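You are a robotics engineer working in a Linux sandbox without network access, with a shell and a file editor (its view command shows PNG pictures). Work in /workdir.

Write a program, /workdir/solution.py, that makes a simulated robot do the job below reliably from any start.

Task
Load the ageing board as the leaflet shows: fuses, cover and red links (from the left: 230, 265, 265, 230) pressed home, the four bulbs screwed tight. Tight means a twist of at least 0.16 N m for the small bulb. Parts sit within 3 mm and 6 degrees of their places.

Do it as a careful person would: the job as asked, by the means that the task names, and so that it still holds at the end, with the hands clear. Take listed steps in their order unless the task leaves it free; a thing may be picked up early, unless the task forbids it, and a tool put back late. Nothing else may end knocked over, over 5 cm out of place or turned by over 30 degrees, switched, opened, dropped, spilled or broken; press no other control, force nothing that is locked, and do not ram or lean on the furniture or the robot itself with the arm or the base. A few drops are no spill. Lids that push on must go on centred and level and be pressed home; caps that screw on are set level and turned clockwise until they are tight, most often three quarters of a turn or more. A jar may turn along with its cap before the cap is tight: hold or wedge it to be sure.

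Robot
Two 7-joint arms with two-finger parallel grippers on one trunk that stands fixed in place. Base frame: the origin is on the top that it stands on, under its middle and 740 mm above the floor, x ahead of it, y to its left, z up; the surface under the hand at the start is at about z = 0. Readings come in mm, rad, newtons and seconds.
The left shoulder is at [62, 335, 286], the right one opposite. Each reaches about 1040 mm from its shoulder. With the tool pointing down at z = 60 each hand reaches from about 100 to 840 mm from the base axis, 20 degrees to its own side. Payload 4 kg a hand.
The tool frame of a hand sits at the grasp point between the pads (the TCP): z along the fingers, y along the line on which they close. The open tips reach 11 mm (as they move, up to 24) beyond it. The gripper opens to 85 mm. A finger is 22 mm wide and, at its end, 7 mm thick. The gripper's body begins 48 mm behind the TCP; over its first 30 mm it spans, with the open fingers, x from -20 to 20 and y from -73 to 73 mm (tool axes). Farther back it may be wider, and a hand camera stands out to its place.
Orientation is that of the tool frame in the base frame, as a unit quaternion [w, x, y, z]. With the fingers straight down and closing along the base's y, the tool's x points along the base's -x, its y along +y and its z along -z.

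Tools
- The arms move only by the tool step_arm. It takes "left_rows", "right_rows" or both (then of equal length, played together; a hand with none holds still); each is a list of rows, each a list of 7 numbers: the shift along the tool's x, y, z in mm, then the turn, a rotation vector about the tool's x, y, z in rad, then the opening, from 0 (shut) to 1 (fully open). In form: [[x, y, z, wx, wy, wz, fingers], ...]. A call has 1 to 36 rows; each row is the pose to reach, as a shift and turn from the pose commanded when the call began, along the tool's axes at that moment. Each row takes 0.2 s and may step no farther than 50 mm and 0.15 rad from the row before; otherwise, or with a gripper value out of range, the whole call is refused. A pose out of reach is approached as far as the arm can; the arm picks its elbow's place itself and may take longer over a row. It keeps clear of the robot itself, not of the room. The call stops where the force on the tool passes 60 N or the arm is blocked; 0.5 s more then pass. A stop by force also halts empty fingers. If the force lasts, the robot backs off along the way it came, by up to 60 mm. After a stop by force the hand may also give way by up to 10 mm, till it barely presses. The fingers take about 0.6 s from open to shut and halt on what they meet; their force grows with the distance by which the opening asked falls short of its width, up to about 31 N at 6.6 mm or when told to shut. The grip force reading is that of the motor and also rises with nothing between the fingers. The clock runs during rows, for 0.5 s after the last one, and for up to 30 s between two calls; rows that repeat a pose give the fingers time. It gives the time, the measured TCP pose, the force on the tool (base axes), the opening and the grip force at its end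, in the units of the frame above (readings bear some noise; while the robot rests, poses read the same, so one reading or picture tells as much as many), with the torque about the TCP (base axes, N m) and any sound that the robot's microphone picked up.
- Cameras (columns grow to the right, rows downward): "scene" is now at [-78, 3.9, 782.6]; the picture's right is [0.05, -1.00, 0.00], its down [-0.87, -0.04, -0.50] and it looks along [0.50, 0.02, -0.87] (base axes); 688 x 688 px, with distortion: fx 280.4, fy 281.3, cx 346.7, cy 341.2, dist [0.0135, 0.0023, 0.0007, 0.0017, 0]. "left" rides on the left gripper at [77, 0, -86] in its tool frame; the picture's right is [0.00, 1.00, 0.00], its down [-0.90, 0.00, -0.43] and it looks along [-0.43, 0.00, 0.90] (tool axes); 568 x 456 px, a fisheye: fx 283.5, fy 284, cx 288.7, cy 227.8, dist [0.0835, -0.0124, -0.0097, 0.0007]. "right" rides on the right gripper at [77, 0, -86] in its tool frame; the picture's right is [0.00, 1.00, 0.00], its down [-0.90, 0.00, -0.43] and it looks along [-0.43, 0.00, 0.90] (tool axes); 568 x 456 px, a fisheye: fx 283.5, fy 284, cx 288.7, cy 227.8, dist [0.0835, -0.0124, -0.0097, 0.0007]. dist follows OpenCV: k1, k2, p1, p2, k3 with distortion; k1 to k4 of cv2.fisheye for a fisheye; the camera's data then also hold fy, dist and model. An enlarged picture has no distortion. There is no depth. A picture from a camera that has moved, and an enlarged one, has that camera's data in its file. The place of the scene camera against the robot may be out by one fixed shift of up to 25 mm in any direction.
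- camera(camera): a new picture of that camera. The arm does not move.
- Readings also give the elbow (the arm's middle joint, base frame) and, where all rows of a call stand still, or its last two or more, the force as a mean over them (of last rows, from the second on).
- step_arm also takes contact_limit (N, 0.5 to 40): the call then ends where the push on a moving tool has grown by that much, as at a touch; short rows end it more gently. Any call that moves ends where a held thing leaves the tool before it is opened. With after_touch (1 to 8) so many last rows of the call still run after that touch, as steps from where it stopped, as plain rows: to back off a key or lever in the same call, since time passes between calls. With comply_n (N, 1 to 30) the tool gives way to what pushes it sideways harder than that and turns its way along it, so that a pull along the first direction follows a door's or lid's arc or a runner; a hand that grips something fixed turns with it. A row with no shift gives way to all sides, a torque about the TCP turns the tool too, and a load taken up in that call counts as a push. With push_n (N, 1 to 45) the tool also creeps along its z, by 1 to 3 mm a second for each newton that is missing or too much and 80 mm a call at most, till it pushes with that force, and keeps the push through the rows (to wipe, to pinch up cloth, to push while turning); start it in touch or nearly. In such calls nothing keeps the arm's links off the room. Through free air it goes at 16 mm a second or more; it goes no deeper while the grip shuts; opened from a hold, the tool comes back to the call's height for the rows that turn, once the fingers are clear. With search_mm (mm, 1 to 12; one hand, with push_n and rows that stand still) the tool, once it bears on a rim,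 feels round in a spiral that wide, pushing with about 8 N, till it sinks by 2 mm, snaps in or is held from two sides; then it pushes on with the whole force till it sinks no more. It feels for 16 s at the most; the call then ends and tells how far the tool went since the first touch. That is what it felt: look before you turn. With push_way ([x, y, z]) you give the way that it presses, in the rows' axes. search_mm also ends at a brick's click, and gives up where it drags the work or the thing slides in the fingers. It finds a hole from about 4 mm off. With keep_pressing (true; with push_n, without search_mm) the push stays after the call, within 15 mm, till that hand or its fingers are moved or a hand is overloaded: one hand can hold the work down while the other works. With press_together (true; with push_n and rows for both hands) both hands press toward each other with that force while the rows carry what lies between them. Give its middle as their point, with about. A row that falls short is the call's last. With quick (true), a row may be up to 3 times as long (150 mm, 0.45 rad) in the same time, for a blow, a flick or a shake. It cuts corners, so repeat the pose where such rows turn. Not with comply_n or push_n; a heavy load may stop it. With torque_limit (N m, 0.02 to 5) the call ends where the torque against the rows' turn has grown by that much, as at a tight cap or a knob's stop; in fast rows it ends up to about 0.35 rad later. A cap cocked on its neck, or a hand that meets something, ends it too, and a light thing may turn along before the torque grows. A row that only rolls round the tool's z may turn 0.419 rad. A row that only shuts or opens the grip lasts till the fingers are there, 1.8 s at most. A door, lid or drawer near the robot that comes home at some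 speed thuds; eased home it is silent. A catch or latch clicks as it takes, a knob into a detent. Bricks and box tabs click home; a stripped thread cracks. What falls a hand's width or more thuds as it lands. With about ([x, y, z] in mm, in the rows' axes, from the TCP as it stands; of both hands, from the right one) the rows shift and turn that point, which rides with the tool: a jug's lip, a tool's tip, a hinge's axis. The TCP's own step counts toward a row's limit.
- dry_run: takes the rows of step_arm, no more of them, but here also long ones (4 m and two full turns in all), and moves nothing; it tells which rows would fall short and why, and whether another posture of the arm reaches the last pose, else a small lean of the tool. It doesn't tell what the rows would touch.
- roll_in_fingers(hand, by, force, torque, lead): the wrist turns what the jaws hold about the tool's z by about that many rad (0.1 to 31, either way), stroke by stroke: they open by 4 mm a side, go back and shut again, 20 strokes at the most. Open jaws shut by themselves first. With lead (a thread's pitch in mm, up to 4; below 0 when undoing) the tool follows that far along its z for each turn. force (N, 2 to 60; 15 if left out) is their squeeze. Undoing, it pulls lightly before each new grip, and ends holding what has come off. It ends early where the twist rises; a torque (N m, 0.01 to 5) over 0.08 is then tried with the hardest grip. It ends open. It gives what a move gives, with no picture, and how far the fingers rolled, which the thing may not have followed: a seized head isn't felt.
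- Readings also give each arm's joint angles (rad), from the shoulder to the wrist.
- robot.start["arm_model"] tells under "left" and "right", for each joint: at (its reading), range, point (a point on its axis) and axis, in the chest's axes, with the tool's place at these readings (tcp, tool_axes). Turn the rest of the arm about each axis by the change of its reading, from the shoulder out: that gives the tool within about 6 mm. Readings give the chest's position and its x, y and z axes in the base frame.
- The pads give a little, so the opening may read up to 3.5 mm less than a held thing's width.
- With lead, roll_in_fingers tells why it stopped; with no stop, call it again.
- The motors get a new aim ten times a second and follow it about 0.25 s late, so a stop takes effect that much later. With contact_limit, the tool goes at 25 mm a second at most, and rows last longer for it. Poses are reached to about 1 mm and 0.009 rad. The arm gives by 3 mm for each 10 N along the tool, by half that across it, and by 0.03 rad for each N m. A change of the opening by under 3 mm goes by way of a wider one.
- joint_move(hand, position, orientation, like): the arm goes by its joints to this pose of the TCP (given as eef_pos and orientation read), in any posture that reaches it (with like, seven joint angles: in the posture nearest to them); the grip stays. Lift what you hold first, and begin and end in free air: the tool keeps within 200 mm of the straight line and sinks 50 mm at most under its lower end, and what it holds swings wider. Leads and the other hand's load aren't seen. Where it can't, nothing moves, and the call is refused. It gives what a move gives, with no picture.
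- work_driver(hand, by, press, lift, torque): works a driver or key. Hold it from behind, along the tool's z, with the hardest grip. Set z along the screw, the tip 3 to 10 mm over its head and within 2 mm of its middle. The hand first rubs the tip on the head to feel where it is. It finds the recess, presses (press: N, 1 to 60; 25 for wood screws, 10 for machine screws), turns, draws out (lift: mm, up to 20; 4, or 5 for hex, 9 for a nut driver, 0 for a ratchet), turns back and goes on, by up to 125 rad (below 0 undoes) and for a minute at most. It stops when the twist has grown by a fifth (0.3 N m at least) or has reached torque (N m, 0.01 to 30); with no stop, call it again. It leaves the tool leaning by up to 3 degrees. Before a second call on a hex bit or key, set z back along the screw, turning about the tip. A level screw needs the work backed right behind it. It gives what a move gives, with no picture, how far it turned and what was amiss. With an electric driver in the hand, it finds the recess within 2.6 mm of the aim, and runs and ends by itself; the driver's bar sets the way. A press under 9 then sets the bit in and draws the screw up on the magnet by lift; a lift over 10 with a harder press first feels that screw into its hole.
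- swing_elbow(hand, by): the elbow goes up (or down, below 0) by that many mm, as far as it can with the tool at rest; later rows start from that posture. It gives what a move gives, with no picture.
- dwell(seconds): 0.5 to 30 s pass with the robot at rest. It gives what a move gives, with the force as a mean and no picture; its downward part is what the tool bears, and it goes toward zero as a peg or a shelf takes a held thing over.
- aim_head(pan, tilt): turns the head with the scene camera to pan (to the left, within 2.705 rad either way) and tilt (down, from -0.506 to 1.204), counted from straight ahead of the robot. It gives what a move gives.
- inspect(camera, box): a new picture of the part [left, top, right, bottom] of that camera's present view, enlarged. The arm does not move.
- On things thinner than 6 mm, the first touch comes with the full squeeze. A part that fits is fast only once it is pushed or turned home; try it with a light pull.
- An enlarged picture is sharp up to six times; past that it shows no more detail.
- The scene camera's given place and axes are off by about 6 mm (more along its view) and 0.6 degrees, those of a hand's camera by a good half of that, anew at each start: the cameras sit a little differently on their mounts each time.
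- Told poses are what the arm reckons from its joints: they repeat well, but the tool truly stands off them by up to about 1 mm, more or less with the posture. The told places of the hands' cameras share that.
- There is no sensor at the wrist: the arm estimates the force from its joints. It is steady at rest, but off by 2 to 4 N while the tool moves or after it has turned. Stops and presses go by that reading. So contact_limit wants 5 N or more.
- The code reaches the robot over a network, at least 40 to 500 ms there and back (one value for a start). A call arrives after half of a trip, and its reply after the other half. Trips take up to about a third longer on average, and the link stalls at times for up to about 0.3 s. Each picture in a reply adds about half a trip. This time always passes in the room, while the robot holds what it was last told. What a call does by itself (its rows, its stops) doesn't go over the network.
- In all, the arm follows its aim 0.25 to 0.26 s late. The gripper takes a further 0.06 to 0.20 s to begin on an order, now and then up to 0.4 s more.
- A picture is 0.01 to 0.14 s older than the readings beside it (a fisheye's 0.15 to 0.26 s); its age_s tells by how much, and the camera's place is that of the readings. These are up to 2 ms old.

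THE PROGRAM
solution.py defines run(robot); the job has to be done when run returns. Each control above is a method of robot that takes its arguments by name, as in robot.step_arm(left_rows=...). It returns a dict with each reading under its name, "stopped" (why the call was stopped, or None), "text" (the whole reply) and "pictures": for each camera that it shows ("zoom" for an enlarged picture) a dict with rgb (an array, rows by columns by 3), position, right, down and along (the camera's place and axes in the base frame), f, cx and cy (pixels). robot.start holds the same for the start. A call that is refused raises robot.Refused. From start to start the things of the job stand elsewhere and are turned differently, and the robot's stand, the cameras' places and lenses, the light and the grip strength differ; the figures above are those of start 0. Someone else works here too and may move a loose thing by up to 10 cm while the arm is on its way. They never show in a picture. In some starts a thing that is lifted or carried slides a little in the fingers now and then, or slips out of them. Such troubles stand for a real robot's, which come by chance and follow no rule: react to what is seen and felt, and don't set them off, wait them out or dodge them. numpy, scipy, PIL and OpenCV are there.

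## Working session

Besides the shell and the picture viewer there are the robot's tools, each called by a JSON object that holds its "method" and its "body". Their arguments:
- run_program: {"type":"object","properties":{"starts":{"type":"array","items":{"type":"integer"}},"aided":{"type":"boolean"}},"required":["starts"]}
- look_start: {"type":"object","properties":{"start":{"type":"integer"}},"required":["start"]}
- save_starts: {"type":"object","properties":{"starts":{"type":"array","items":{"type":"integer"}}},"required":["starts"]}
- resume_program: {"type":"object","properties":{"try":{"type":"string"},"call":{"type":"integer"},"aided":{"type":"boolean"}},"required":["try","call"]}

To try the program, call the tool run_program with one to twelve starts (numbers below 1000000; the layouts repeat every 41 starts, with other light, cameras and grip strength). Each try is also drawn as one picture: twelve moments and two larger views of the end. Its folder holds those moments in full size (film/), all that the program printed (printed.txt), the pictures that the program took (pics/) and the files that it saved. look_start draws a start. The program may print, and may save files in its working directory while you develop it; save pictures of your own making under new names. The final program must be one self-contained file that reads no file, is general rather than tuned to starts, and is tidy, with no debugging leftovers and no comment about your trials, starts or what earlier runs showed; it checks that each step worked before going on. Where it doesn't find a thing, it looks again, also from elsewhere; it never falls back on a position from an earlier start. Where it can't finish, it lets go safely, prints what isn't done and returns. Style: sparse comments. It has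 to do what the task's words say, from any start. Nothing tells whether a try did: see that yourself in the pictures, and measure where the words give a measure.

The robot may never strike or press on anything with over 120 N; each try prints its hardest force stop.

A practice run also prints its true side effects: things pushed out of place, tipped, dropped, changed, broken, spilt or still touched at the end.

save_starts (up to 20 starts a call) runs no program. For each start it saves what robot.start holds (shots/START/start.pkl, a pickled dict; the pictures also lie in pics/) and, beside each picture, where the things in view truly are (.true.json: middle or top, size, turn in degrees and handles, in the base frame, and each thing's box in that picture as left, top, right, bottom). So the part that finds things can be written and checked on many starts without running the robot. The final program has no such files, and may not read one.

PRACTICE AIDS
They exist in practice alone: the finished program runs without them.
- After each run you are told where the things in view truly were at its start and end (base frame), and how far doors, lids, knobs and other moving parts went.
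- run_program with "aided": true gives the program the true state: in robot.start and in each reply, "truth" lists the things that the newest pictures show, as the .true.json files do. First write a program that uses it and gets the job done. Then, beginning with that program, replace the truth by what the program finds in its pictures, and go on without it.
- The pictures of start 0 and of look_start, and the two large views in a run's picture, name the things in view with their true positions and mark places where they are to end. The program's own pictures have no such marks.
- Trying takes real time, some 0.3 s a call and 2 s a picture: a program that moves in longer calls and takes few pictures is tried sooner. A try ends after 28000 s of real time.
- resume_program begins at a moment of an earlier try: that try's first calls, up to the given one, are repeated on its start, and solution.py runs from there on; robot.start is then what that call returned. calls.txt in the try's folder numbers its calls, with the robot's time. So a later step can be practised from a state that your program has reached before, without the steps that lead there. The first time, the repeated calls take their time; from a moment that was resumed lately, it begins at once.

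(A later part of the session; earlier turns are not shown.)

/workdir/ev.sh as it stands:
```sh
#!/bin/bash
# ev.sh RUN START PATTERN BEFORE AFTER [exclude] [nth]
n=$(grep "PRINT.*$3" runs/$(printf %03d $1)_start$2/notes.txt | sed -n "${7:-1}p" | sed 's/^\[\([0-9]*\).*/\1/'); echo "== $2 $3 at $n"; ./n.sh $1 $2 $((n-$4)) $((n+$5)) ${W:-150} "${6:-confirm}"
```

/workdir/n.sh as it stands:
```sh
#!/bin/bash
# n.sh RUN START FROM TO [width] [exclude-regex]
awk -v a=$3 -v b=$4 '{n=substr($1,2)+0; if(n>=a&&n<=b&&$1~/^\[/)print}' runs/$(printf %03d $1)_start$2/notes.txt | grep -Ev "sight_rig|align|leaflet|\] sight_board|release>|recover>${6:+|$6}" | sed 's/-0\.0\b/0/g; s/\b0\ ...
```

{"method": "run_program", "body": {"starts": [32,33,35,37,38,39,40,84,61,66,75,47]}}

```text
start 32: the program ran to its end; ended at 1296 s after 417 calls; force stops 0; side effects: none; picture: runs/018_start32/film.png
truly, at the start (base frame, mm): cartridge fuse middle [352.0, -255.0, 11.0], turned -116.0 degrees; cartridge fuse middle [415.0, -419.0, 5.0], turned 77.0 degrees; cartridge fuse middle [498.0, -317.0, 5.0], turned -73.0 degrees; cartridge fuse middle [492.0, -258.0, 5.0], turned 115.0 degrees; red link plug middle [252.0, -229.0, 10.0], turned 130.0 degrees; red link plug middle [105.0, -55.0, 19.0], turned -170.0 degrees; red link plug middle [294.0, -413.0, 19.0], turned 85.0 degrees; red link plug middle [140.0, -342.0, 19.0], turned -155.0 degrees; small bulb middle [272.0, 267.0, 49.0], turned -50.0 degrees; small bulb middle [239.0, 159.0, 43.0], turned 114.0 degrees; small bulb middle [420.0, 254.0, 43.0], turned 139.0 degrees; small bulb middle [397.0, 165.0, 43.0], turned 18.0 degrees; clear fuse cover middle [482.0, 381.0, 20.0], turned -177.0 degrees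; ageing leaflet middle [603.0, 13.0, 133.0], turned -94.0 degrees; yellow lead middle [345.0, -631.0, 3.0]
truly, at the end (base frame, mm): cartridge fuse middle [295.0, -69.0, 46.0], turned -90.0 degrees; cartridge fuse middle [295.0, 91.0, 46.0], turned 90.0 degrees; cartridge fuse middle [295.0, 11.0, 46.0], turned -90.0 degrees; cartridge fuse middle [295.0, -149.0, 46.0], turned -90.0 degrees; red link plug middle [237.0, 1.0, 52.0], turned -90.0 degrees; red link plug middle [237.0, -141.0, 52.0], turned -90.0 degrees; red link plug middle [237.0, -80.0, 52.0], turned 90.0 degrees; red link plug middle [237.0, 99.0, 52.0], turned 90.0 degrees; small bulb middle [357.0, -70.0, 81.0], turned 23.0 degrees; small bulb middle [357.0, -150.0, 81.0], turned -136.0 degrees; small bulb middle [357.0, 90.0, 81.0], turned -79.0 degrees; small bulb middle [357.0, 10.0, 81.0], turned 176.0 degrees; clear fuse cover middle [295.0, -30.0, 52.0], turned 90.0 degrees
the board is loaded

start 33: the program ran to its end; ended at 1565 s after 556 calls; force stops 0; side effects: none; picture: runs/018_start33/film.png
truly, at the start (base frame, mm): cartridge fuse middle [168.0, 309.0, 5.0], turned 29.0 degrees; cartridge fuse middle [190.0, 78.0, 5.0], turned -55.0 degrees; cartridge fuse middle [366.0, 203.0, 11.0], turned -21.0 degrees; cartridge fuse middle [363.0, 129.0, 11.0], turned 144.0 degrees; red link plug middle [453.0, 549.0, 19.0], turned -3.0 degrees; red link plug middle [126.0, 431.0, 19.0], turned -120.0 degrees; red link plug middle [427.0, 151.0, 19.0], turned -107.0 degrees; red link plug middle [423.0, 313.0, 19.0], turned -7.0 degrees; small bulb middle [114.0, 826.0, 43.0], turned -5.0 degrees; small bulb middle [124.0, 721.0, 43.0], turned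 -157.0 degrees; small bulb middle [332.0, 790.0, 49.0], turned 10.0 degrees; small bulb middle [290.0, 690.0, 28.0], turned -16.0 degrees; clear fuse cover middle [331.0, 892.0, 20.0], turned -2.0 degrees; yellow lead middle [345.0, -131.0, 3.0]; yellow plug middle [365.0, -236.0, 7.0], turned -2.0 degrees; yellow plug middle [325.0, -236.0, 7.0], turned 0.0 degrees
truly, at the end (base frame, mm): cartridge fuse middle [87.0, 140.0, 5.0], turned -135.0 degrees; cartridge fuse middle [295.0, 511.0, 46.0], turned 90.0 degrees; cartridge fuse middle [295.0, 350.0, 46.0], turned -90.0 degrees; cartridge fuse middle [295.0, 590.0, 46.0], turned -90.0 degrees; red link plug middle [453.0, 549.0, 19.0], turned -3.0 degrees; red link plug middle [126.0, 431.0, 19.0], turned -120.0 degrees; red link plug middle [427.0, 151.0, 19.0], turned -107.0 degrees; red link plug middle [423.0, 313.0, 19.0], turned -7.0 degrees; small bulb middle [114.0, 826.0, 43.0], turned -5.0 degrees; small bulb middle [124.0, 721.0, 43.0], turned -157.0 degrees; small bulb middle [332.0, 790.0, 49.0], turned 10.0 degrees; small bulb middle [290.0, 690.0, 28.0], turned -16.0 degrees; clear fuse cover middle [331.0, 892.0, 20.0], turned -2.0 degrees
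fuse: the fingers met something
fuse: the fingers met something
not done: 1 x fuse, 1 x cover, 4 x link, 4 x bulb

start 35: the program ran to its end; ended at 1231 s after 407 calls; force stops 0; side effects: none; picture: runs/018_start35/film.png
truly, at the start (base frame, mm): cartridge fuse middle [326.0, 54.0, 11.0], turned 178.0 degrees; cartridge fuse middle [253.0, -30.0, 5.0], turned 170.0 degrees; cartridge fuse middle [418.0, 273.0, 5.0], turned 164.0 degrees; cartridge fuse middle [495.0, 34.0, 5.0], turned -5.0 degrees; red link plug middle [113.0, 232.0, 19.0], turned 148.0 degrees; red link plug middle [553.0, 70.0, 19.0], turned -10.0 degrees; red link plug middle [133.0, 89.0, 19.0], turned -142.0 degrees; red link plug middle [282.0, -82.0, 19.0], turned -155.0 degrees; small bulb middle [61.0, 594.0, 43.0], turned 166.0 degrees; small bulb middle [132.0, 609.0, 43.0], turned 100.0 degrees; small bulb middle [332.0, 690.0, 49.0], turned 10.0 degrees; small bulb middle [292.0, 582.0, 27.0], turned 154.0 degrees; clear fuse cover middle [256.0, 774.0, 20.0], turned -172.0 degrees; ageing leaflet middle [604.0, 391.0, 133.0], turned -91.0 degrees
truly, at the end (base frame, mm): cartridge fuse middle [295.0, 491.0, 46.0], turned -90.0 degrees; cartridge fuse middle [295.0, 330.0, 46.0], turned -90.0 degrees; cartridge fuse middle [295.0, 250.0, 46.0], turned 90.0 degrees; cartridge fuse middle [295.0, 410.0, 46.0], turned 90.0 degrees; red link plug middle [237.0, 260.0, 52.0], turned 90.0 degrees; red link plug middle [237.0, 401.0, 52.0], turned 90.0 degrees; red link plug middle [237.0, 320.0, 52.0], turned -90.0 degrees; red link plug middle [237.0, 500.0, 52.0], turned -90.0 degrees; small bulb middle [357.0, 330.0, 81.0], turned -27.0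 degrees; small bulb middle [357.0, 410.0, 81.0], turned -101.0 degrees; small bulb middle [357.0, 490.0, 81.0], turned -162.0 degrees; small bulb middle [357.0, 250.0, 81.0], turned -32.0 degrees; clear fuse cover middle [295.0, 370.0, 52.0], turned 90.0 degrees
bulb: it is not where it was
the board is loaded

start 37: the program ran to its end; ended at 2152 s after 498 calls; force stops 0; side effects: none; picture: runs/018_start37/film.png
truly, at the start (base frame, mm): cartridge fuse middle [298.0, 103.0, 11.0], turned -89.0 degrees; cartridge fuse middle [243.0, 21.0, 11.0], turned 95.0 degrees; cartridge fuse middle [512.0, 78.0, 5.0], turned 122.0 degrees; cartridge fuse middle [343.0, -20.0, 5.0], turned 128.0 degrees; red link plug middle [152.0, 358.0, 19.0], turned 76.0 degrees; red link plug middle [63.0, 191.0, 19.0], turned -20.0 degrees; red link plug middle [117.0, 10.0, 19.0], turned 29.0 degrees; red link plug middle [232.0, -56.0, 19.0], turned 156.0 degrees; small bulb middle [66.0, 609.0, 43.0], turned -86.0 degrees; small bulb middle [198.0, 592.0, 20.0], turned -168.0 degrees; small bulb middle [332.0, 690.0, 49.0], turned 10.0 degrees; small bulb middle [354.0, 562.0, 43.0], turned 146.0 degrees; clear fuse cover middle [197.0, 784.0, 20.0], turned -7.0 degrees; yellow lead middle [345.0, -231.0, 3.0]; ageing leaflet middle [624.0, 386.0, 133.0], turned -91.0 degrees; yellow plug middle [365.0, -336.0, 7.0], turned -1.0 degrees
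truly, at the end (base frame, mm): cartridge fuse middle [295.0, 250.0, 46.0], turned -90.0 degrees; cartridge fuse middle [295.0, 491.0, 46.0], turned -90.0 degrees; cartridge fuse middle [295.0, 330.0, 46.0], turned 90.0 degrees; cartridge fuse middle [295.0, 410.0, 46.0], turned 90.0 degrees; red link plug middle [152.0, 358.0, 19.0], turned 76.0 degrees; red link plug middle [63.0, 191.0, 19.0], turned -20.0 degrees; red link plug middle [117.0, 10.0, 19.0], turned 29.0 degrees; red link plug middle [232.0, -56.0, 19.0], turned 156.0 degrees; small bulb middle [66.0, 609.0, 43.0], turned -86.0 degrees; small bulb middle [198.0, 592.0, 20.0], turned -168.0 degrees; small bulb middle [332.0, 690.0, 49.0], turned 10.0 degrees; small bulb middle [354.0, 562.0, 43.0], turned 146.0 degrees; clear fuse cover middle [202.0, 838.0, 18.0], turned -6.0 degrees
cover: it slipped out of the fingers
cover: none is found
cover: none is found
cover: none is found
cover: none is found
cover: none is found

start 38: the program ran to its end; ended at 1214 s after 419 calls; force stops 0; side effects: none; picture: runs/018_start38/film.png
truly, at the start (base frame, mm): cartridge fuse middle [332.0, 177.0, 5.0], turned -18.0 degrees; cartridge fuse middle [357.0, 29.0, 11.0], turned -43.0 degrees; cartridge fuse middle [435.0, 234.0, 5.0], turned 168.0 degrees; cartridge fuse middle [438.0, -34.0, 5.0], turned -175.0 degrees; red link plug middle [311.0, -45.0, 19.0], turned 150.0 degrees; red link plug middle [141.0, 255.0, 19.0], turned -66.0 degrees; red link plug middle [137.0, 82.0, 19.0], turned -22.0 degrees; red link plug middle [98.0, 7.0, 19.0], turned -179.0 degrees; small bulb middle [248.0, 690.0, 49.0], turned -90.0 degrees; small bulb middle [144.0, 591.0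, 43.0], turned 56.0 degrees; small bulb middle [411.0, 612.0, 21.0], turned -56.0 degrees; small bulb middle [461.0, 533.0, 23.0], turned 144.0 degrees; clear fuse cover middle [417.0, 800.0, 20.0], turned -5.0 degrees; ageing leaflet middle [600.0, 277.0, 133.0], turned -82.0 degrees; yellow lead middle [345.0, -231.0, 3.0]
truly, at the end (base frame, mm): cartridge fuse middle [295.0, 330.0, 46.0], turned -90.0 degrees; cartridge fuse middle [295.0, 250.0, 46.0], turned -90.0 degrees; cartridge fuse middle [295.0, 410.0, 46.0], turned -90.0 degrees; cartridge fuse middle [295.0, 491.0, 46.0], turned -90.0 degrees; red link plug middle [237.0, 499.0, 52.0], turned -90.0 degrees; red link plug middle [237.0, 320.0, 52.0], turned -90.0 degrees; red link plug middle [237.0, 260.0, 52.0], turned -90.0 degrees; red link plug middle [237.0, 400.0, 52.0], turned -90.0 degrees; small bulb middle [357.0, 250.0, 81.0], turned 4.0 degrees; small bulb middle [357.0, 410.0, 81.0], turned -140.0 degrees; small bulb middle [357.0, 490.0, 81.0], turned 122.0 degrees; small bulb middle [357.0, 330.0, 81.0], turned -108.0 degrees; clear fuse cover middle [295.0, 370.0, 52.0], turned -90.0 degrees
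fuse: it is not where it was
the board is loaded

start 39: the program ran to its end; ended at 1889 s after 466 calls; force stops 0; side effects: none; picture: runs/018_start39/film.png
truly, at the start (base frame, mm): cartridge fuse middle [309.0, -73.0, 11.0], turned -173.0 degrees; cartridge fuse middle [313.0, -131.0, 11.0], turned -76.0 degrees; cartridge fuse middle [440.0, -19.0, 5.0], turned 29.0 degrees; cartridge fuse middle [470.0, -90.0, 5.0], turned 15.0 degrees; red link plug middle [413.0, 93.0, 19.0], turned 1.0 degrees; red link plug middle [465.0, 43.0, 19.0], turned -145.0 degrees; red link plug middle [234.0, -236.0, 19.0], turned 171.0 degrees; red link plug middle [385.0, -255.0, 19.0], turned 92.0 degrees; small bulb middle [73.0, 457.0, 43.0], turned 135.0 degrees; small bulb middle [220.0, 359.0, 43.0], turned -19.0 degrees; small bulb middle [410.0, 463.0, 43.0], turned -43.0 degrees; small bulb middle [332.0, 410.0, 49.0], turned 60.0 degrees; clear fuse cover middle [297.0, 617.0, 20.0], turned 176.0 degrees; ageing leaflet middle [615.0, 197.0, 133.0], turned -88.0 degrees
truly, at the end (base frame, mm): cartridge fuse middle [295.0, 51.0, 46.0], turned -90.0 degrees; cartridge fuse middle [295.0, 130.0, 46.0], turned -90.0 degrees; cartridge fuse middle [295.0, 291.0, 46.0], turned -90.0 degrees; cartridge fuse middle [295.0, 211.0, 46.0], turned -90.0 degrees; red link plug middle [237.0, 59.0, 52.0], turned -90.0 degrees; red link plug middle [237.0, 121.0, 52.0], turned 90.0 degrees; red link plug middle [237.0, 300.0, 52.0], turned -90.0 degrees; red link plug middle [237.0, 200.0, 52.0], turned 90.0 degrees; small bulb middle [357.0, 210.0, 81.0], turned 97.0 degrees; small bulb middle [357.0, 290.0, 81.0], turned 93.0 degrees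; small bulb middle [357.0, 130.0, 81.0], turned 62.0 degrees; small bulb middle [357.0, 50.0, 81.0], turned -64.0 degrees; clear fuse cover middle [295.0, 170.0, 52.0], turned 90.0 degrees
bulb: none is found
the board is loaded

start 40: the program ran to its end; ended at 1135 s after 368 calls; force stops 0; side effects: none; picture: runs/018_start40/film.png
truly, at the start (base frame, mm): cartridge fuse middle [355.0, -306.0, 11.0], turned -82.0 degrees; cartridge fuse middle [363.0, -431.0, 5.0], turned -177.0 degrees; cartridge fuse middle [460.0, -232.0, 5.0], turned -152.0 degrees; cartridge fuse middle [502.0, -348.0, 5.0], turned 40.0 degrees; red link plug middle [460.0, 10.0, 19.0], turned 60.0 degrees; red link plug middle [418.0, -110.0, 19.0], turned 143.0 degrees; red link plug middle [516.0, -244.0, 19.0], turned 19.0 degrees; red link plug middle [143.0, -298.0, 19.0], turned 130.0 degrees; small bulb middle [65.0, 153.0, 43.0], turned -103.0 degrees; small bulb middle [186.0, 147.0, 43.0], turned 0.0 degrees; small bulb middle [332.0, 290.0, 49.0], turned 10.0 degrees; small bulb middle [332.0, 210.0, 49.0], turned 60.0 degrees; clear fuse cover middle [348.0, 386.0, 20.0], turned -178.0 degrees; ageing leaflet middle [604.0, 48.0, 133.0], turned -85.0 degrees
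truly, at the end (base frame, mm): cartridge fuse middle [295.0, 91.0, 46.0], turned 90.0 degrees; cartridge fuse middle [295.0, 11.0, 46.0], turned -90.0 degrees; cartridge fuse middle [295.0, -69.0, 46.0], turned -90.0 degrees; cartridge fuse middle [295.0, -149.0, 46.0], turned 90.0 degrees; red link plug middle [237.0, 0.0, 52.0], turned 90.0 degrees; red link plug middle [237.0, -79.0, 52.0], turned -90.0 degrees; red link plug middle [237.0, 100.0, 52.0], turned 90.0 degrees; red link plug middle [237.0, -140.0, 52.0], turned 90.0 degrees; small bulb middle [357.0, 10.0, 81.0], turned 82.0 degrees; small bulb middle [357.0, 90.0, 81.0], turned 150.0 degrees; small bulb middle [357.0, -150.0, 81.0], turned 127.0 degrees; small bulb middle [357.0, -70.0, 81.0], turned 114.0 degrees; clear fuse cover middle [295.0, -30.0, 52.0], turned 90.0 degrees
truly, parts that move: brown carton back bottom flap turns from 90 (shut) to 0 (open) degrees: 0 at the start, 0 to 0 on the way, 0 at the end; brown carton right wall turns from 90 (shut) to 0 (open) degrees: 2 at the start, 2 to 2 on the way, 2 at the end
the board is loaded

start 84: the program ran to its end; ended at 1079 s after 359 calls; force stops 0; side effects: none; picture: runs/018_start84/film.png
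truly, at the start (base frame, mm): cartridge fuse middle [288.0, -156.0, 10.0], turned 5.0 degrees; cartridge fuse middle [325.0, -259.0, 11.0], turned -6.0 degrees; cartridge fuse middle [427.0, -132.0, 5.0], turned -128.0 degrees; cartridge fuse middle [433.0, -293.0, 5.0], turned 131.0 degrees; red link plug middle [149.0, -222.0, 19.0], turned 15.0 degrees; red link plug middle [444.0, -271.0, 19.0], turned -30.0 degrees; red link plug middle [414.0, 17.0, 19.0], turned 47.0 degrees; red link plug middle [133.0, -149.0, 19.0], turned -173.0 degrees; small bulb middle [272.0, 410.0, 23.0], turned 180.0 degrees; small bulb middle [62.0, 138.0, 43.0], turned -2.0 degrees; small bulb middle [378.0, 361.0, 43.0], turned -21.0 degrees; small bulb middle [332.0, 260.0, 49.0], turned 60.0 degrees; clear fuse cover middle [461.0, 439.0, 20.0], turned -1.0 degrees; ageing leaflet middle [605.0, -41.0, 133.0], turned -94.0 degrees
truly, at the end (base frame, mm): cartridge fuse middle [295.0, -20.0, 46.0], turned 90.0 degrees; cartridge fuse middle [295.0, 140.0, 46.0], turned 90.0 degrees; cartridge fuse middle [295.0, 61.0, 46.0], turned -90.0 degrees; cartridge fuse middle [295.0, -100.0, 46.0], turned 90.0 degrees; red link plug middle [237.0, -30.0, 52.0], turned -90.0 degrees; red link plug middle [237.0, -90.0, 52.0], turned -90.0 degrees; red link plug middle [237.0, 150.0, 52.0], turned -90.0 degrees; red link plug middle [237.0, 51.0, 52.0], turned 90.0 degrees; small bulb middle [357.0, -100.0, 81.0], turned 87.0 degrees; small bulb middle [357.0, 140.0, 81.0], turned 60.0 degrees; small bulb middle [357.0, 60.0, 81.0], turned 96.0 degrees; small bulb middle [357.0, -20.0, 81.0], turned -131.0 degrees; clear fuse cover middle [295.0, 20.0, 52.0], turned -90.0 degrees
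truly, parts that move: brown carton right bottom flap turns from 90 (shut) to 0 (open) degrees: -0 at the start, -0 to -0 on the way, -0 at the end; brown carton right wall turns from 90 (shut) to 0 (open) degrees: 2 at the start, 2 to 2 on the way, 2 at the end
fuse: the fingers met something
the board is loaded

start 61: the program ran to its end; ended at 1479 s after 420 calls; force stops 0; side effects: none; picture: runs/018_start61/film.png
truly, at the start (base frame, mm): cartridge fuse middle [375.0, -193.0, 5.0], turned 2.0 degrees; cartridge fuse middle [232.0, -418.0, 5.0], turned -64.0 degrees; cartridge fuse middle [379.0, -299.0, 5.0], turned -55.0 degrees; cartridge fuse middle [471.0, -256.0, 5.0], turned -25.0 degrees; red link plug middle [259.0, -304.0, 13.0], turned 57.0 degrees; red link plug middle [297.0, -452.0, 19.0], turned -13.0 degrees; red link plug middle [125.0, 18.0, 19.0], turned 90.0 degrees; red link plug middle [11.0, -163.0, 19.0], turned -172.0 degrees; small bulb middle [198.0, 290.0, 49.0], turned -90.0 degrees; small bulb middle [71.0, 127.0, 43.0], turned -145.0 degrees; small bulb middle [282.0, 290.0, 49.0], turned 10.0 degrees; small bulb middle [288.0, 159.0, 43.0], turned 13.0 degrees; clear fuse cover middle [365.0, 441.0, 20.0], turned 20.0 degrees; ageing leaflet middle [463.0, 77.0, 133.0], turned -87.0 degrees
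truly, at the end (base frame, mm): cartridge fuse middle [245.0, 91.0, 46.0], turned 90.0 degrees; cartridge fuse middle [245.0, -149.0, 46.0], turned -90.0 degrees; cartridge fuse middle [245.0, 11.0, 46.0], turned -90.0 degrees; cartridge fuse middle [245.0, -70.0, 46.0], turned -90.0 degrees; red link plug middle [187.0, 0.0, 52.0], turned -90.0 degrees; red link plug middle [187.0, 100.0, 52.0], turned 90.0 degrees; red link plug middle [187.0, -79.0, 52.0], turned 90.0 degrees; red link plug middle [187.0, -140.0, 53.0], turned -90.0 degrees; small bulb middle [307.0, -150.0, 81.0], turned 116.0 degrees; small bulb middle [307.0, 90.0, 81.0], turned -98.0 degrees; small bulb middle [307.0, 10.0, 81.0], turned 137.0 degrees; small bulb middle [307.0, -70.0, 81.0], turned 74.0 degrees; clear fuse cover middle [245.0, -30.0, 52.0], turned -90.0 degrees
truly, parts that move: brown carton right bottom flap turns from 90 (shut) to 0 (open) degrees: -0 at the start, -0 to -0 on the way, -0 at the end; brown carton right wall turns from 90 (shut) to 0 (open) degrees: 2 at the start, 2 to 2 on the way, 2 at the end
link: no hand can get at it
link: no hand can get at it
the board is loaded

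start 66: the program ran to its end; ended at 1830 s after 546 calls; force stops 0; side effects: none; picture: runs/018_start66/film.png
truly, at the start (base frame, mm): cartridge fuse middle [341.0, -246.0, 11.0], turned 139.0 degrees; cartridge fuse middle [291.0, -381.0, 10.0], turned 108.0 degrees; cartridge fuse middle [413.0, -243.0, 5.0], turned -75.0 degrees; cartridge fuse middle [482.0, -409.0, 5.0], turned 2.0 degrees; red link plug middle [324.0, -452.0, 19.0], turned 131.0 degrees; red link plug middle [117.0, -244.0, 19.0], turned 69.0 degrees; red link plug middle [361.0, -281.0, 18.0], turned 13.0 degrees; red link plug middle [430.0, -129.0, 7.0], turned 108.0 degrees; small bulb middle [42.0, 216.0, 43.0], turned -179.0 degrees; small bulb middle [152.0, 169.0, 43.0], turned 20.0 degrees; small bulb middle [247.0, 290.0, 49.0], turned -81.0 degrees; small bulb middle [235.0, 165.0, 21.0], turned -111.0 degrees; clear fuse cover middle [385.0, 397.0, 20.0], turned 6.0 degrees; ageing leaflet middle [571.0, -150.0, 133.0], turned -92.0 degrees; yellow lead middle [345.0, -631.0, 3.0]
truly, at the end (base frame, mm): cartridge fuse middle [295.0, -151.0, 46.0], turned -90.0 degrees; cartridge fuse middle [295.0, -69.0, 46.0], turned -90.0 degrees; cartridge fuse middle [295.0, 90.0, 46.0], turned -90.0 degrees; cartridge fuse middle [295.0, 9.0, 46.0], turned -90.0 degrees; red link plug middle [237.0, 99.0, 52.0], turned 90.0 degrees; red link plug middle [237.0, -79.0, 52.0], turned 90.0 degrees; red link plug middle [237.0, -140.0, 52.0], turned 90.0 degrees; red link plug middle [237.0, 0.0, 52.0], turned -90.0 degrees; small bulb middle [357.0, -70.0, 81.0], turned 11.0 degrees; small bulb middle [357.0, 90.0, 81.0], turned -97.0 degrees;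 small bulb middle [357.0, 10.0, 81.0], turned 29.0 degrees; small bulb middle [357.0, -150.0, 81.0], turned 22.0 degrees; clear fuse cover middle [295.0, -30.0, 52.0], turned -90.0 degrees
truly, parts that move: brown carton right wall turns from 90 (shut) to 0 (open) degrees: 2 at the start, 2 to 2 on the way, 2 at the end; brown carton back wall turns from 90 (shut) to 0 (open) degrees: 178 at the start, 178 to 178 on the way, 178 at the end
link: no hand can get at it
link: no hand can get at it
link: it slipped out of the fingers
link: no hand can get at it
link: no hand can get at it
link: no hand can get at it
link: no hand can get at it
link: no hand can get at it
link: no hand can get at it
the board is loaded

start 75: the program ran to its end; ended at 2096 s after 533 calls; force stops 0; side effects: none; picture: runs/018_start75/film.png
truly, at the start (base frame, mm): cartridge fuse middle [310.0, -267.0, 5.0], turned 43.0 degrees; cartridge fuse middle [311.0, -477.0, 5.0], turned 20.0 degrees; cartridge fuse middle [393.0, -343.0, 5.0], turned -47.0 degrees; cartridge fuse middle [388.0, -398.0, 5.0], turned 120.0 degrees; red link plug middle [359.0, -222.0, 19.0], turned 115.0 degrees; red link plug middle [22.0, -237.0, 19.0], turned 179.0 degrees; red link plug middle [335.0, -365.0, 25.0], turned -91.0 degrees; red link plug middle [143.0, -482.0, 19.0], turned -8.0 degrees; small bulb middle [198.0, 240.0, 49.0], turned -90.0 degrees; small bulb middle [59.0, 217.0, 43.0], turned -177.0 degrees; small bulb middle [385.0, 255.0, 43.0], turned -180.0 degrees; small bulb middle [251.0, 136.0, 30.0], turned 120.0 degrees; clear fuse cover middle [312.0, 345.0, 20.0], turned 4.0 degrees; ageing leaflet middle [561.0, -157.0, 133.0], turned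 -89.0 degrees
truly, at the end (base frame, mm): cartridge fuse middle [245.0, 39.0, 46.0], turned 90.0 degrees; cartridge fuse middle [245.0, -199.0, 46.0], turned 90.0 degrees; cartridge fuse middle [245.0, -119.0, 46.0], turned 90.0 degrees; cartridge fuse middle [245.0, -39.0, 46.0], turned 90.0 degrees; red link plug middle [187.0, -49.0, 52.0], turned 90.0 degrees; red link plug middle [187.0, 49.0, 52.0], turned 90.0 degrees; red link plug middle [253.0, -215.0, 65.0], turned -18.0 degrees; red link plug middle [187.0, -129.0, 52.0], turned 90.0 degrees; small bulb middle [198.0, 240.0, 49.0], turned -90.0 degrees; small bulb middle [59.0, 217.0, 43.0], turned -177.0 degrees; small bulb middle [385.0, 255.0, 43.0], turned -180.0 degrees; small bulb middle [251.0, 136.0, 30.0], turned 120.0 degrees; clear fuse cover middle [245.0, -80.0, 52.0], turned -90.0 degrees; ageing leaflet middle [561.0, -157.0, 133.0], turned -89.0 degrees
truly, parts that move: brown carton right top flap turns from 90 (shut) to 0 (open) degrees: -0 at the start, -0 to -0 on the way, -0 at the end; brown carton right wall turns from 90 (shut) to 0 (open) degrees: 2 at the start, 2 to 2 on the way, 2 at the end; brown carton back wall turns from 90 (shut) to 0 (open) degrees: 178 at the start, 178 to 178 on the way, 178 at the end
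fuse: it is not where it was
link: it slipped out of the fingers
link: there is no clear way
link: none is found

start 47: the program ran to its end; ended at 1121 s after 387 calls; force stops 0; side effects: none; picture: runs/018_start47/film.png
truly, at the start (base frame, mm): cartridge fuse middle [201.0, 267.0, 11.0], turned 73.0 degrees; cartridge fuse middle [204.0, 137.0, 5.0], turned 27.0 degrees; cartridge fuse middle [293.0, 216.0, 11.0], turned -87.0 degrees; cartridge fuse middle [255.0, 130.0, 5.0], turned -92.0 degrees; red link plug middle [114.0, 493.0, 19.0], turned 49.0 degrees; red link plug middle [172.0, 89.0, 19.0], turned -14.0 degrees; red link plug middle [389.0, 315.0, 19.0], turned 93.0 degrees; red link plug middle [473.0, 332.0, 19.0], turned -68.0 degrees; small bulb middle [18.0, 805.0, 43.0], turned 64.0 degrees; small bulb middle [100.0, 693.0, 43.0], turned -9.0 degrees; small bulb middle [282.0, 840.0, 49.0], turned 10.0 degrees; small bulb middle [282.0, 760.0, 49.0], turned 60.0 degrees; clear fuse cover middle [222.0, 965.0, 20.0], turned -1.0 degrees; ageing leaflet middle [494.0, 615.0, 133.0], turned -95.0 degrees; yellow lead middle [295.0, -81.0, 3.0]; yellow plug middle [315.0, -186.0, 7.0], turned -2.0 degrees
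truly, at the end (base frame, mm): cartridge fuse middle [245.0, 400.0, 46.0], turned 90.0 degrees; cartridge fuse middle [245.0, 641.0, 46.0], turned 90.0 degrees; cartridge fuse middle [245.0, 481.0, 46.0], turned -90.0 degrees; cartridge fuse middle [245.0, 560.0, 46.0], turned -90.0 degrees; red link plug middle [187.0, 409.0, 52.0], turned -90.0 degrees; red link plug middle [187.0, 649.0, 52.0], turned 90.0 degrees; red link plug middle [187.0, 550.0, 53.0], turned -90.0 degrees; red link plug middle [187.0, 470.0, 52.0], turned 90.0 degrees; small bulb middle [307.0, 640.0, 81.0], turned -122.0 degrees; small bulb middle [307.0, 400.0, 81.0], turned 38.0 degrees; small bulb middle [307.0, 480.0, 81.0], turned 81.0 degrees; small bulb middle [307.0, 560.0, 81.0], turned 143.0 degrees; clear fuse cover middle [245.0, 520.0, 52.0], turned 90.0 degrees
cover: it slipped out of the fingers
the board is loaded
```

```bash
cd /workdir; cp -r src keep/src_018; grep -E "plan_|PRINT|pick gap" runs/018_start33/notes.txt | cut -c1-150 | sed 's/-0\.0\b/0/g; s/\b0\.0\b/0/g; s/, / /g; s/  */ /g' | head -70
```

```text
[28 v15] plan_seating left cost 3.3 g0.9 w38.0 open 42.0 lean 0,0 to [295. 589. 57.]
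[36 v16] pick gap 38.0 fuse[362.1 128.7 11.2 0 0 53.4] 0.82 hold [9.3 0 18.6 0 -180.0 0]
[50 v19] plan_seating left cost 2.8 g0.0 w38.0 open 42.0 lean 7,0 to [295. 509. 57.]
[55 v20] PRINT fuse: the fingers met something
[69 v25] plan_seating left cost 1.8 g1.2 w10.3 open 26.3 lean 10,10 to [294. 510. 57.]
[80 v26] pick gap 10.4 fuse[189.4 78.7 5.1 0 0 34.8] 0.87 hold [-0.1 0 21.7 122.0 -122.0 -10.7]
[107 v32] plan_seating left cost 3.1 g0.2 w38.0 open 42.0 lean 7,7 to [295. 430. 57.]
[113 v33] PRINT fuse: the fingers met something
[119 v35] plan_seating left cost 4.4 g0.7 w38.0 open 42.0 lean 25,15 to [295. 350. 57.]
[129 v36] pick gap 38.0 fuse[364.9 203.3 11.2 -24.2 -16.5 -109.3] 0.83 hold [6.1 0 23.1 0 -180.0 0]
[162 v48] plan_seating False
[162 v48] plan_staging right cost 24.9 g2.9 w10.3 open 26.3 lean 6,6 to [145. 199. 5.]
[172 v49] pick gap 10.1 fuse[166.6 308.3 5.2 0 0 118.5] 0.88 hold [-5.2 0 22.6 124.3 -124.3 -6.3]
[181 v51] plan_seating False
[181 v51] plan_staging right cost 22.3 g1.1 w10.3 open 26.3 lean 0,0 to [145. 139. 5.]
[189 v52] pick gap 10.1 fuse[146.1 199.7 5.1 0 0 -45.6] 0.83 hold [-0.3 0 21.4 -127.0 -127.0 0.5]
[198 v54] plan_seating False
[198 v54] plan_staging right cost 22.5 g1.1 w38.0 open 54.0 lean 1,1 to [145. 199. 5.]
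[205 v55] pick gap 38.0 fuse[146.2 139.2 5.2 0 0 135.4] 0.83 hold [-0.1 0 20.8 -180.0 0 -1.1]
[215 v57] plan_seating False
[215 v57] plan_staging right cost 22.3 g1.1 w38.0 open 54.0 lean 0,0 to [145. 139. 5.]
[223 v58] pick gap 38.0 fuse[144.7 199.8 5.1 0 0 -134.9] 0.88 hold [-1.3 0 20.7 0 -179.8 0]
[232 v60] plan_seating False
[232 v60] plan_staging right cost 22.7 g1.2 w38.0 open 54.0 lean 0,0 to [ 85. 139. 5.]
[239 v61] pick gap 38.9 fuse[146.5 140.7 5.2 0 0 90.3] 0.85 hold [-0.1 0 21.2 -180.0 0 -0.3]
[250 v64] plan_seating False
[250 v64] plan_staging right cost 22.9 g1.2 w10.3 open 26.3 lean 1,0 to [145. 199. 5.]
[258 v65] pick gap 10.1 fuse[85.8 139.6 5.2 0 0 -95.2] 0.85 hold [-0.4 0 21.5 -127.0 127.0 -0.5]
[270 v68] plan_seating False
[270 v68] plan_staging right cost 22.7 g1.1 w10.3 open 26.3 lean 0,0 to [ 85. 139. 5.]
[277 v69] pick gap 10.1 fuse[144.2 199.0 5.1 0 0 90.5] 0.85 hold [0.5 0 20.9 -127.1 127.1 -0.4]
[286 v71] plan_seating False
[286 v71] plan_staging right cost 22.7 g1.1 w10.3 open 26.3 lean 1,1 to [145. 199. 5.]
[293 v72] pick gap 10.1 fuse[85.6 139.1 5.1 0 0 134.7] 0.98 hold [0.2 0 21.0 126.9 -126.9 -0.8]
[302 v74] plan_seating False
[302 v74] plan_staging right cost 22.9 g1.1 w10.3 open 26.3 lean 1,1 to [ 85. 139. 5.]
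[309 v75] pick gap 10.1 fuse[144.8 199.3 5.1 0 0 89.9] 0.87 hold [0.3 0 21.1 -126.6 126.6 -1.5]
[318 v77] plan_seating False
[318 v77] plan_staging right cost 22.6 g1.1 w38.0 open 54.0 lean 0,0 to [145. 139. 5.]
[327 v78] pick gap 38.0 fuse[84.2 140.8 5.2 0 0 -0.1] 0.94 hold [0.1 0 20.6 180.0 0 -0.1]
[336 v80] plan_seating False
[336 v80] plan_staging right cost 22.5 g1.2 w38.0 open 54.0 lean 0,7 to [145. 199. 5.]
[343 v81] pick gap 38.0 fuse[145.7 138.8 5.1 0 0 -89.7] 0.85 hold [0.4 0 21.2 0 -172.8 0]
[352 v83] plan_seating False
[352 v83] plan_staging right cost 22.9 g1.2 w38.0 open 54.0 lean 1,1 to [ 85. 139. 5.]
[360 v84] pick gap 38.0 fuse[144.0 199.4 5.1 0 0 179.9] 0.95 hold [0.5 0 21.1 0 179.4 0]
[370 v86] plan_seating False
[370 v86] plan_staging right cost 22.5 g1.0 w38.0 open 54.0 lean 1,1 to [145. 139. 5.]
[377 v87] pick gap 38.0 fuse[85.6 139.2 5.1 0 0 -45.2] 0.96 hold [0.5 0 21.6 0 179.5 0]
[386 v89] plan_seating False
[386 v89] plan_staging right cost 23.0 g1.1 w10.3 open 26.3 lean 1,1 to [ 25. 139. 5.]
[394 v90] pick gap 10.1 fuse[144.3 140.3 5.1 0 0 90.0] 0.83 hold [0.5 0 20.8 126.8 -126.8 -1.0]
[403 v92] plan_seating False
[403 v92] plan_staging right cost 23.1 g1.1 w10.3 open 26.3 lean 0,0 to [145. 139. 5.]
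[412 v93] pick gap 10.1 fuse[26.1 138.6 5.2 0 0 -0.1] 1.00 hold [0 0 20.6 127.1 127.1 0.3]
[421 v95] plan_seating False
[421 v95] plan_staging right cost 22.3 g1.0 w10.3 open 26.3 lean 0,0 to [145. 199. 5.]
[428 v96] pick gap 10.1 fuse[144.9 139.5 5.2 0 0 45.3] 0.85 hold [-0.1 0 20.5 -127.2 -127.2 0.1]
[437 v98] plan_seating False
[437 v98] plan_staging right cost 22.4 g1.1 w10.3 open 26.3 lean 2,2 to [145. 139. 5.]
[444 v99] pick gap 10.1 fuse[145.8 199.8 5.2 0 0 90.6] 0.83 hold [-0.2 0 21.5 126.4 -126.4 -1.8]
[455 v102] plan_seating False
[455 v102] plan_staging right cost 23.0 g1.1 w38.0 open 54.0 lean 0,0 to [ 25. 139. 5.]
[463 v103] pick gap 38.0 fuse[145.9 139.2 5.1 0 0 -89.7] 0.82 hold [0.6 0 20.5 0 -179.9 0]
[474 v106] plan_seating False
[474 v106] plan_staging right cost 23.1 g1.1 w10.3 open 26.3 lean 2,2 to [145. 139. 5.]
[482 v107] pick gap 10.1 fuse[26.4 138.7 5.2 0 0 -90.2] 0.72 hold [0 0 21.2 -126.5 126.5 -1.7]
[491 v109] plan_seating False
[491 v109] plan_staging right cost 22.4 g1.1 w38.0 open 54.0 lean 1,1 to [145. 199. 5.]
[499 v110] pick gap 38.0 fuse[144.0 138.8 5.1 0 0 44.8] 0.85 hold [0.3 0 21.2 180.0 0 -0.9]
```

```bash
cd /workdir; grep -E "leaflet|align" runs/018_start33/notes.txt | cut -c1-200; ./n.sh 18 33 0 163 330 "ease|fit |press|centre|confirm|sight_hold|pick" | tail -32
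```

```text
[4 v1] find_leaflet ([620.0, 367.8, 18.2, 0.3, 0.1, 4.4], array([1.]))
[12 v4] align ([294.7, 469.4, 0.0, 0.0, 0.0, -0.1], [2.5, 1.6, 6.4, -0.3, -5.7, -0.7])
[14 v5] find_leaflet ([611.6, 372.6, 0.0, 0.0, 0.0, 4.6], array([1.]))
[64 v23] align ([294.6, 469.6, 0.0, 0.0, 0.0, 0.1], [-3.1, 0.7, 3.3, 1.4, 1.4, -2.0])
[151 v40] find_leaflet ([611.6, 372.5, 0.0, 0.0, 0.0, 4.6], array([1.]))
[17 v8] record bulb[111.9 817.1 68.9 0 0 93.2] 0.93
[18 v9] record link[426.4 150.2 26 0 0 162.1] 1.00; link[448.9 544.6 31.8 0 0 -90.5] 1.00; link[423.1 312 26 0 0 84.2] 1.00; fuse[368.1 203.3 6 0 0 72.1] 0.90; fuse[364.2 128.7 8.6 0 0 -126.9] 0.88
[19 v10] record link[453.1 548.1 26 0 0 88.3] 1.00; link[423 312 26 0 0 84.2] 1.00
[20 v11] record link[453.1 548 26 0 0 88.2] 1.00; bulb[321.3 540.4 69 -23.3 -26.7 -80] 0.62
[22 v12] record link[125.7 429.7 26 0 0 150.3] 1.00; cover[332.1 891.1 33 0 0 87.8] 1.00; bulb[334.5 788.3 61.3 0 0 158.6] 0.92; bulb[290.7 706.1 24.2 -69.8 -69 -69.8] 0.93; bulb[114.4 825.8 61 0 0 -7.7] 0.96; bulb[126.6 721.7 64.7 0 0 -112.5] 0.92; bulb[353.8 597 49.6 -25.5 -32.9 -72.5] 0.66
[22 v12] examine> fuse[358.8 128.2 16.6 0 0 -125.3] 0.90
[26 v14] record link[426.1 150.3 26 0 0 162.3] 1.00S; fuse[362.3 128.3 11.2 0 0 56.8] 0.76S; fuse[364.8 202.2 11.1 0 0 68.8] 0.89S
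[28 v15] record link[426.4 150.5 26 0 0 162.6] 1.00S; fuse[362.6 128.6 11.2 0 0 58.6] 0.82S; fuse[365.5 203.3 11.1 0 0 -116.3] 0.80S
[28 v15] plan_seating left cost 3.3 g0.9 w38 open 42 lean 0,0 to [295. 589. 57.]
[50 v19] plan_seating left cost 2.8 g0 w38 open 42 lean 7,0 to [295. 509. 57.]
[55 v20] PRINT fuse: the fingers met something
[56 v20] examine> fuse[189.6 78 5.2 0 0 35.1] 0.86
[69 v25] record fuse[190.6 77.3 5.1 0 0 35.1] 0.87S
[69 v25] plan_seating left cost 1.8 g1.2 w10.3 open 26.3 lean 10,10 to [294. 510. 57.]
[102 v30] examine> fuse[364.7 202.8 11.1 -6.8 -4.6 -111.4] 0.80
[107 v32] record link[426.8 150.4 26 0 0 -17.1] 1.00S; link[423.4 312.6 26 0 0 83.2] 1.00S; fuse[365.3 203.2 11.1 0 0 78.5] 0.85S
[107 v32] plan_seating left cost 3.1 g0.2 w38 open 42 lean 7,7 to [295. 430. 57.]
[113 v33] PRINT fuse: the fingers met something
[114 v33] examine> fuse[365.4 203 11.1 4.2 -6.1 68.8] 0.85
[119 v35] record link[426.9 150.4 26 0 0 -17.1] 1.00S; link[423.6 312.5 26 0 0 -97.1] 1.00S; fuse[365.5 202.6 11.2 0 0 -111.9] 0.83S
[119 v35] plan_seating left cost 4.4 g0.7 w38 open 42 lean 25,15 to [295. 350. 57.]
[149 v39] survey> 
[152 v41] record fuse[167 308.2 5.2 0 0 -65.9] 0.81
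[153 v42] record link[453.1 548 26 0 0 88.2] 1.00; bulb[125.2 863.9 22.4 116.4 -20.5 116.4] 0.84; bulb[324.1 541.4 69.1 -34.6 -30.1 -93.4] 0.61
[154 v43] record 
[155 v44] record link[453.2 548.2 26 0 0 88.8] 1.00; bulb[320.2 466.1 68.2 -34.7 -36.8 -81.5] 0.69
[156 v45] record link[453 548 26 0 0 88.2] 1.00
[157 v46] record link[453.2 547.9 26 0 0 88] 1.00; bulb[310.4 400.9 71.5 -63.9 -16.8 -138.4] 0.86; bulb[329.5 547.1 61.5 -34.7 -27.6 -98.6] 0.61
[157 v46] examine> fuse[167 308.2 5.2 0 0 -65.9] 0.81
[162 v48] record fuse[167.2 308.8 5.2 0 0 118.1] 0.88S
[162 v48] plan_seating False
[162 v48] plan_staging right cost 24.9 g2.9 w10.3 open 26.3 lean 6,6 to [145. 199. 5.]
```

View /workdir/runs/018_start33/film.png

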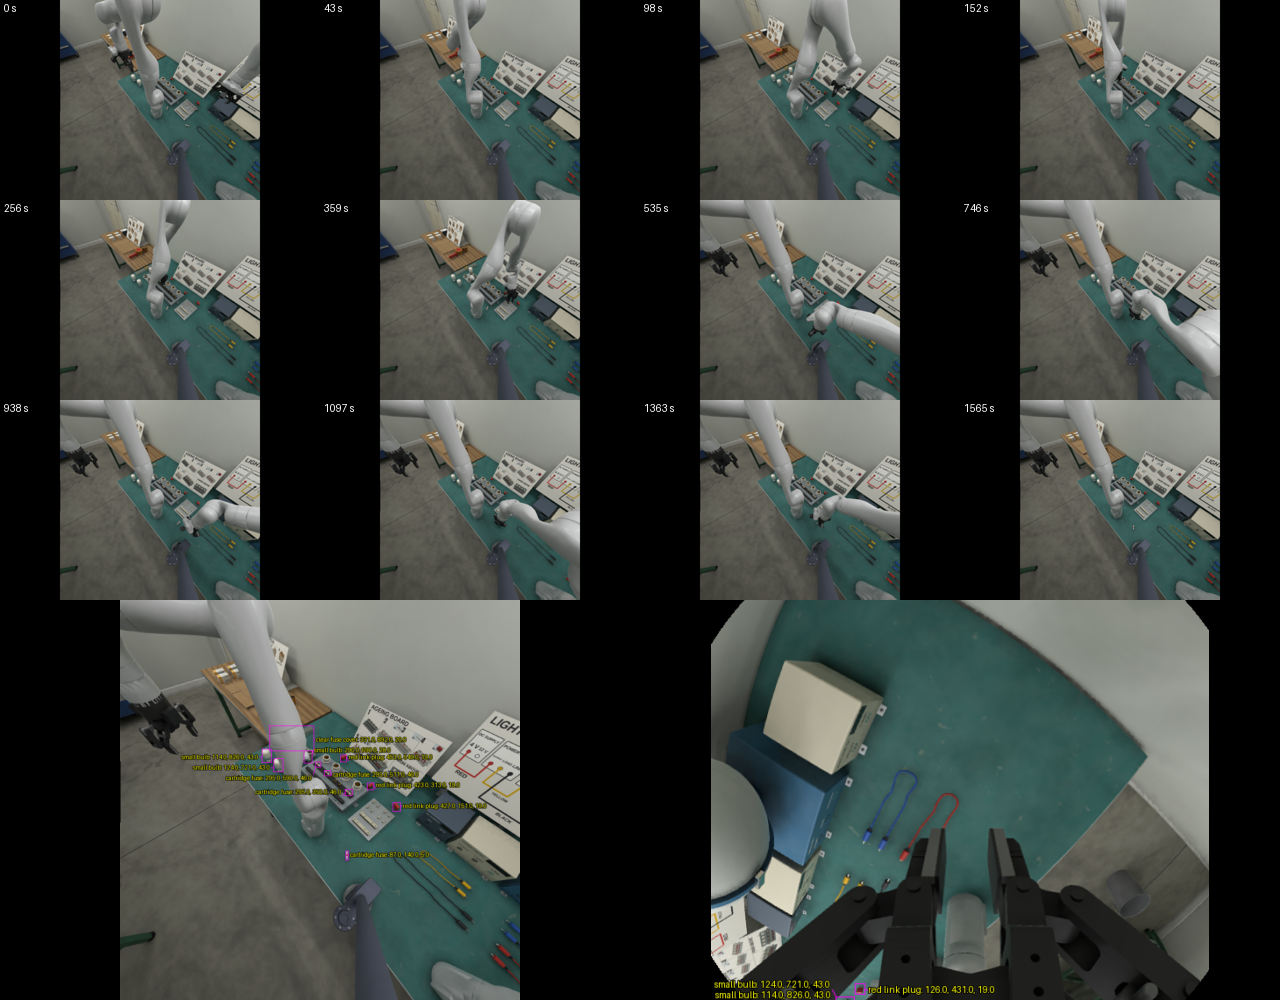

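```bash
cd /workdir; W=260 ./ev.sh 18 37 "slipped" 10 40 "confirm|ease|sight_board"; W=260 ./ev.sh 18 75 "slipped" 10 30 "confirm|sight_board"
```

```text
== 37 slipped at 169
[160 v44] record cover[196.2 784.1 33 0 0 -96.2] 1.00S
[160 v44] plan_seating left cost 1.8 g1 w44 open 60 lean 15,15 to [295. 370. 65.]
[160 v44] pick> cover[196.2 784.1 33 0 0 -96.2] 1.00
[163 v45] fit approach [ 1. -0.3 0. ] 0.1 [1.]
[168 v45] pick gap 44.2 cover[197.3 783.8 33 0 0 -96.2] 1.00 hold [0.5 0 17.6 0 -165 0]
[169 v45] TRAVEL it slipped out of the fingers [299.1 369.7 115.1 178.4 0.7 -23.5]
[169 v45] PRINT cover: it slipped out of the fingers
[170 v45] examine> cover[307.4 720.7 33 0 0 0] 1.00
[175 v47] record bulb[332.2 689.4 67.5 0 0 -59.5] 0.97S; bulb[195.9 609.2 25.9 -53.3 -62.6 -67.7] 0.93S
[177 v48] record bulb[332.5 689.8 67.3 0 0 -8.7] 0.95S; bulb[195.8 609.2 25.3 -53.3 -63.4 -66.9] 0.91S
[177 v48] survey> 
[180 v50] record link[119.4 8 26 0 0 -62.3] 1.00; link[64.6 188.8 26 0 0 71.1] 1.00
[181 v51] record link[64.5 188.7 26 0 0 71] 1.00; bulb[310.8 211.1 82 -57.4 -8.4 -153.9] 0.61
[182 v52] record 
[183 v53] record link[119.4 8 26 0 0 117.6] 1.00
[184 v54] record 
[185 v55] record 
[187 v56] record 
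[190 v57] record bulb[314.9 198.9 60.7 0 0 98.6] 0.72
[192 v58] record link[123.4 20.4 30.6 0 0 -60.8] 1.00; link[64.6 191.8 26 0 0 71.4] 1.00; link[152.5 359.1 26 0 0 164.8] 1.00
[194 v59] record bulb[360.1 421.9 49.5 -24.2 -28.3 -78.5] 0.62; bulb[66.8 608.6 61 0 0 -141.8] 1.00
[196 v60] record 
[198 v61] record link[151.2 354.4 20.5 17.3 117.5 123.6] 1.00
[200 v62] record link[161 359.4 32.3 0.2 0 -22.2] 1.00
== 75 slipped at 196
[186 v47] fit sits [-0.1 0.2 -0. ] 0.3 [1.]
[186 v47] plan_seating right cost 1.1 g0.1 w13 open 29 lean 20,20 to [ 187. -129. 59.]
[186 v47] pick> link[334.7 -365 32 0 0 -0.8] 1.00
[191 v48] fit approach [0.2 0.4 0. ] 0.3 [1.]
[193 v48] ease short 0.8 at [ 334.8 -372. 49.9] F [-0.9 0.5 1.2]
[195 v48] ease short 0.5 at [ 334.7 -371.7 82. ] F [0.9 -0.5 -1.7]
[195 v48] pick gap 12.8 link[334.8 -364.6 32 0 0 -1.1] 1.00 hold [-0.9 0 19.3 116.4 -116.4 -20.5]
[196 v48] TRAVEL it slipped out of the fingers [186.8 -121.9 102.8 116.5 116.3 -20.5]
[196 v48] PRINT link: it slipped out of the fingers
[197 v48] ease short 1.2 at [ 306.5 -256.6 170.6] F [1 0.3 -1]
[197 v48] plan_seating right cost 2.5 g2 w30 open 40 lean 0,0 to [187. -49. 59.]
[197 v48] pick> link[358.7 -222.6 28 0 0 24.7] 0.93
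[200 v49] fit approach [1. 0.8 0. ] 0.3 [1.]
[202 v49] ease short 0.6 at [ 368.3 -217.6 43.9] F [0 -0.7 -2.2]
[204 v49] ease short 0.7 at [ 367.9 -218. 76.1] F [-0.6 0.8 -1]
[204 v49] pick gap 29.9 link[359.6 -221.7 28 0 0 24.4] 0.93 hold [-9.3 0 15.5 180 0 0]
[206 v50] fit sight_hold [ 0.7 0. -0.1] 0.1 [1.]
[206 v50] fit sight_hold [ 0. 0. -0.1] 1.9 [1.]
[206 v50] sight_hold [-8.6 0 15.6 180 0 0.1] gap 29.9 mount [ 75.33 -0.12 -85.55]
[209 v50] ease short 5.4 at [196.4 -49. 80.7] F [2 0.7 1.3]
[210 v50] press (22,) at [196.2 -48.2 76.4] F [1.4 1.1 1.6] snap stopped in row 8 (right hand): it sank and bears again or is held from two sides; the commanded pose is now the measured one
[212 v50] ease short 0.7 at [196.1 -47.2 112.4] F [0.4 1.4 -0.7]
[212 v50] press_home> 
[217 v51] ease short 0.3 at [186.8 -49.6 101.1] F [0.4 1 1.8]
[218 v51] press (26,) at [187.2 -50.1 94.6] F [-2 -4.5 24.9] None None
[219 v51] ease short 9.5 at [187.1 -49.1 113.2] F [0.4 -0.3 -0.2]
[220 v52] fit sits [0.1 0.4 0. ] 0.2 [1.]
[220 v52] examine> link[142.5 -481.3 26 0 0 -97] 1.00
[225 v54] record link[143.2 -481.9 26 0 0 -96.9] 1.00S
[225 v54] plan_seating right cost 2 g0.1 w13 open 29 lean 35,35 to [ 187. -129. 59.]
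[225 v54] pick> link[143.2 -481.9 26 0 0 -96.9] 1.00
```

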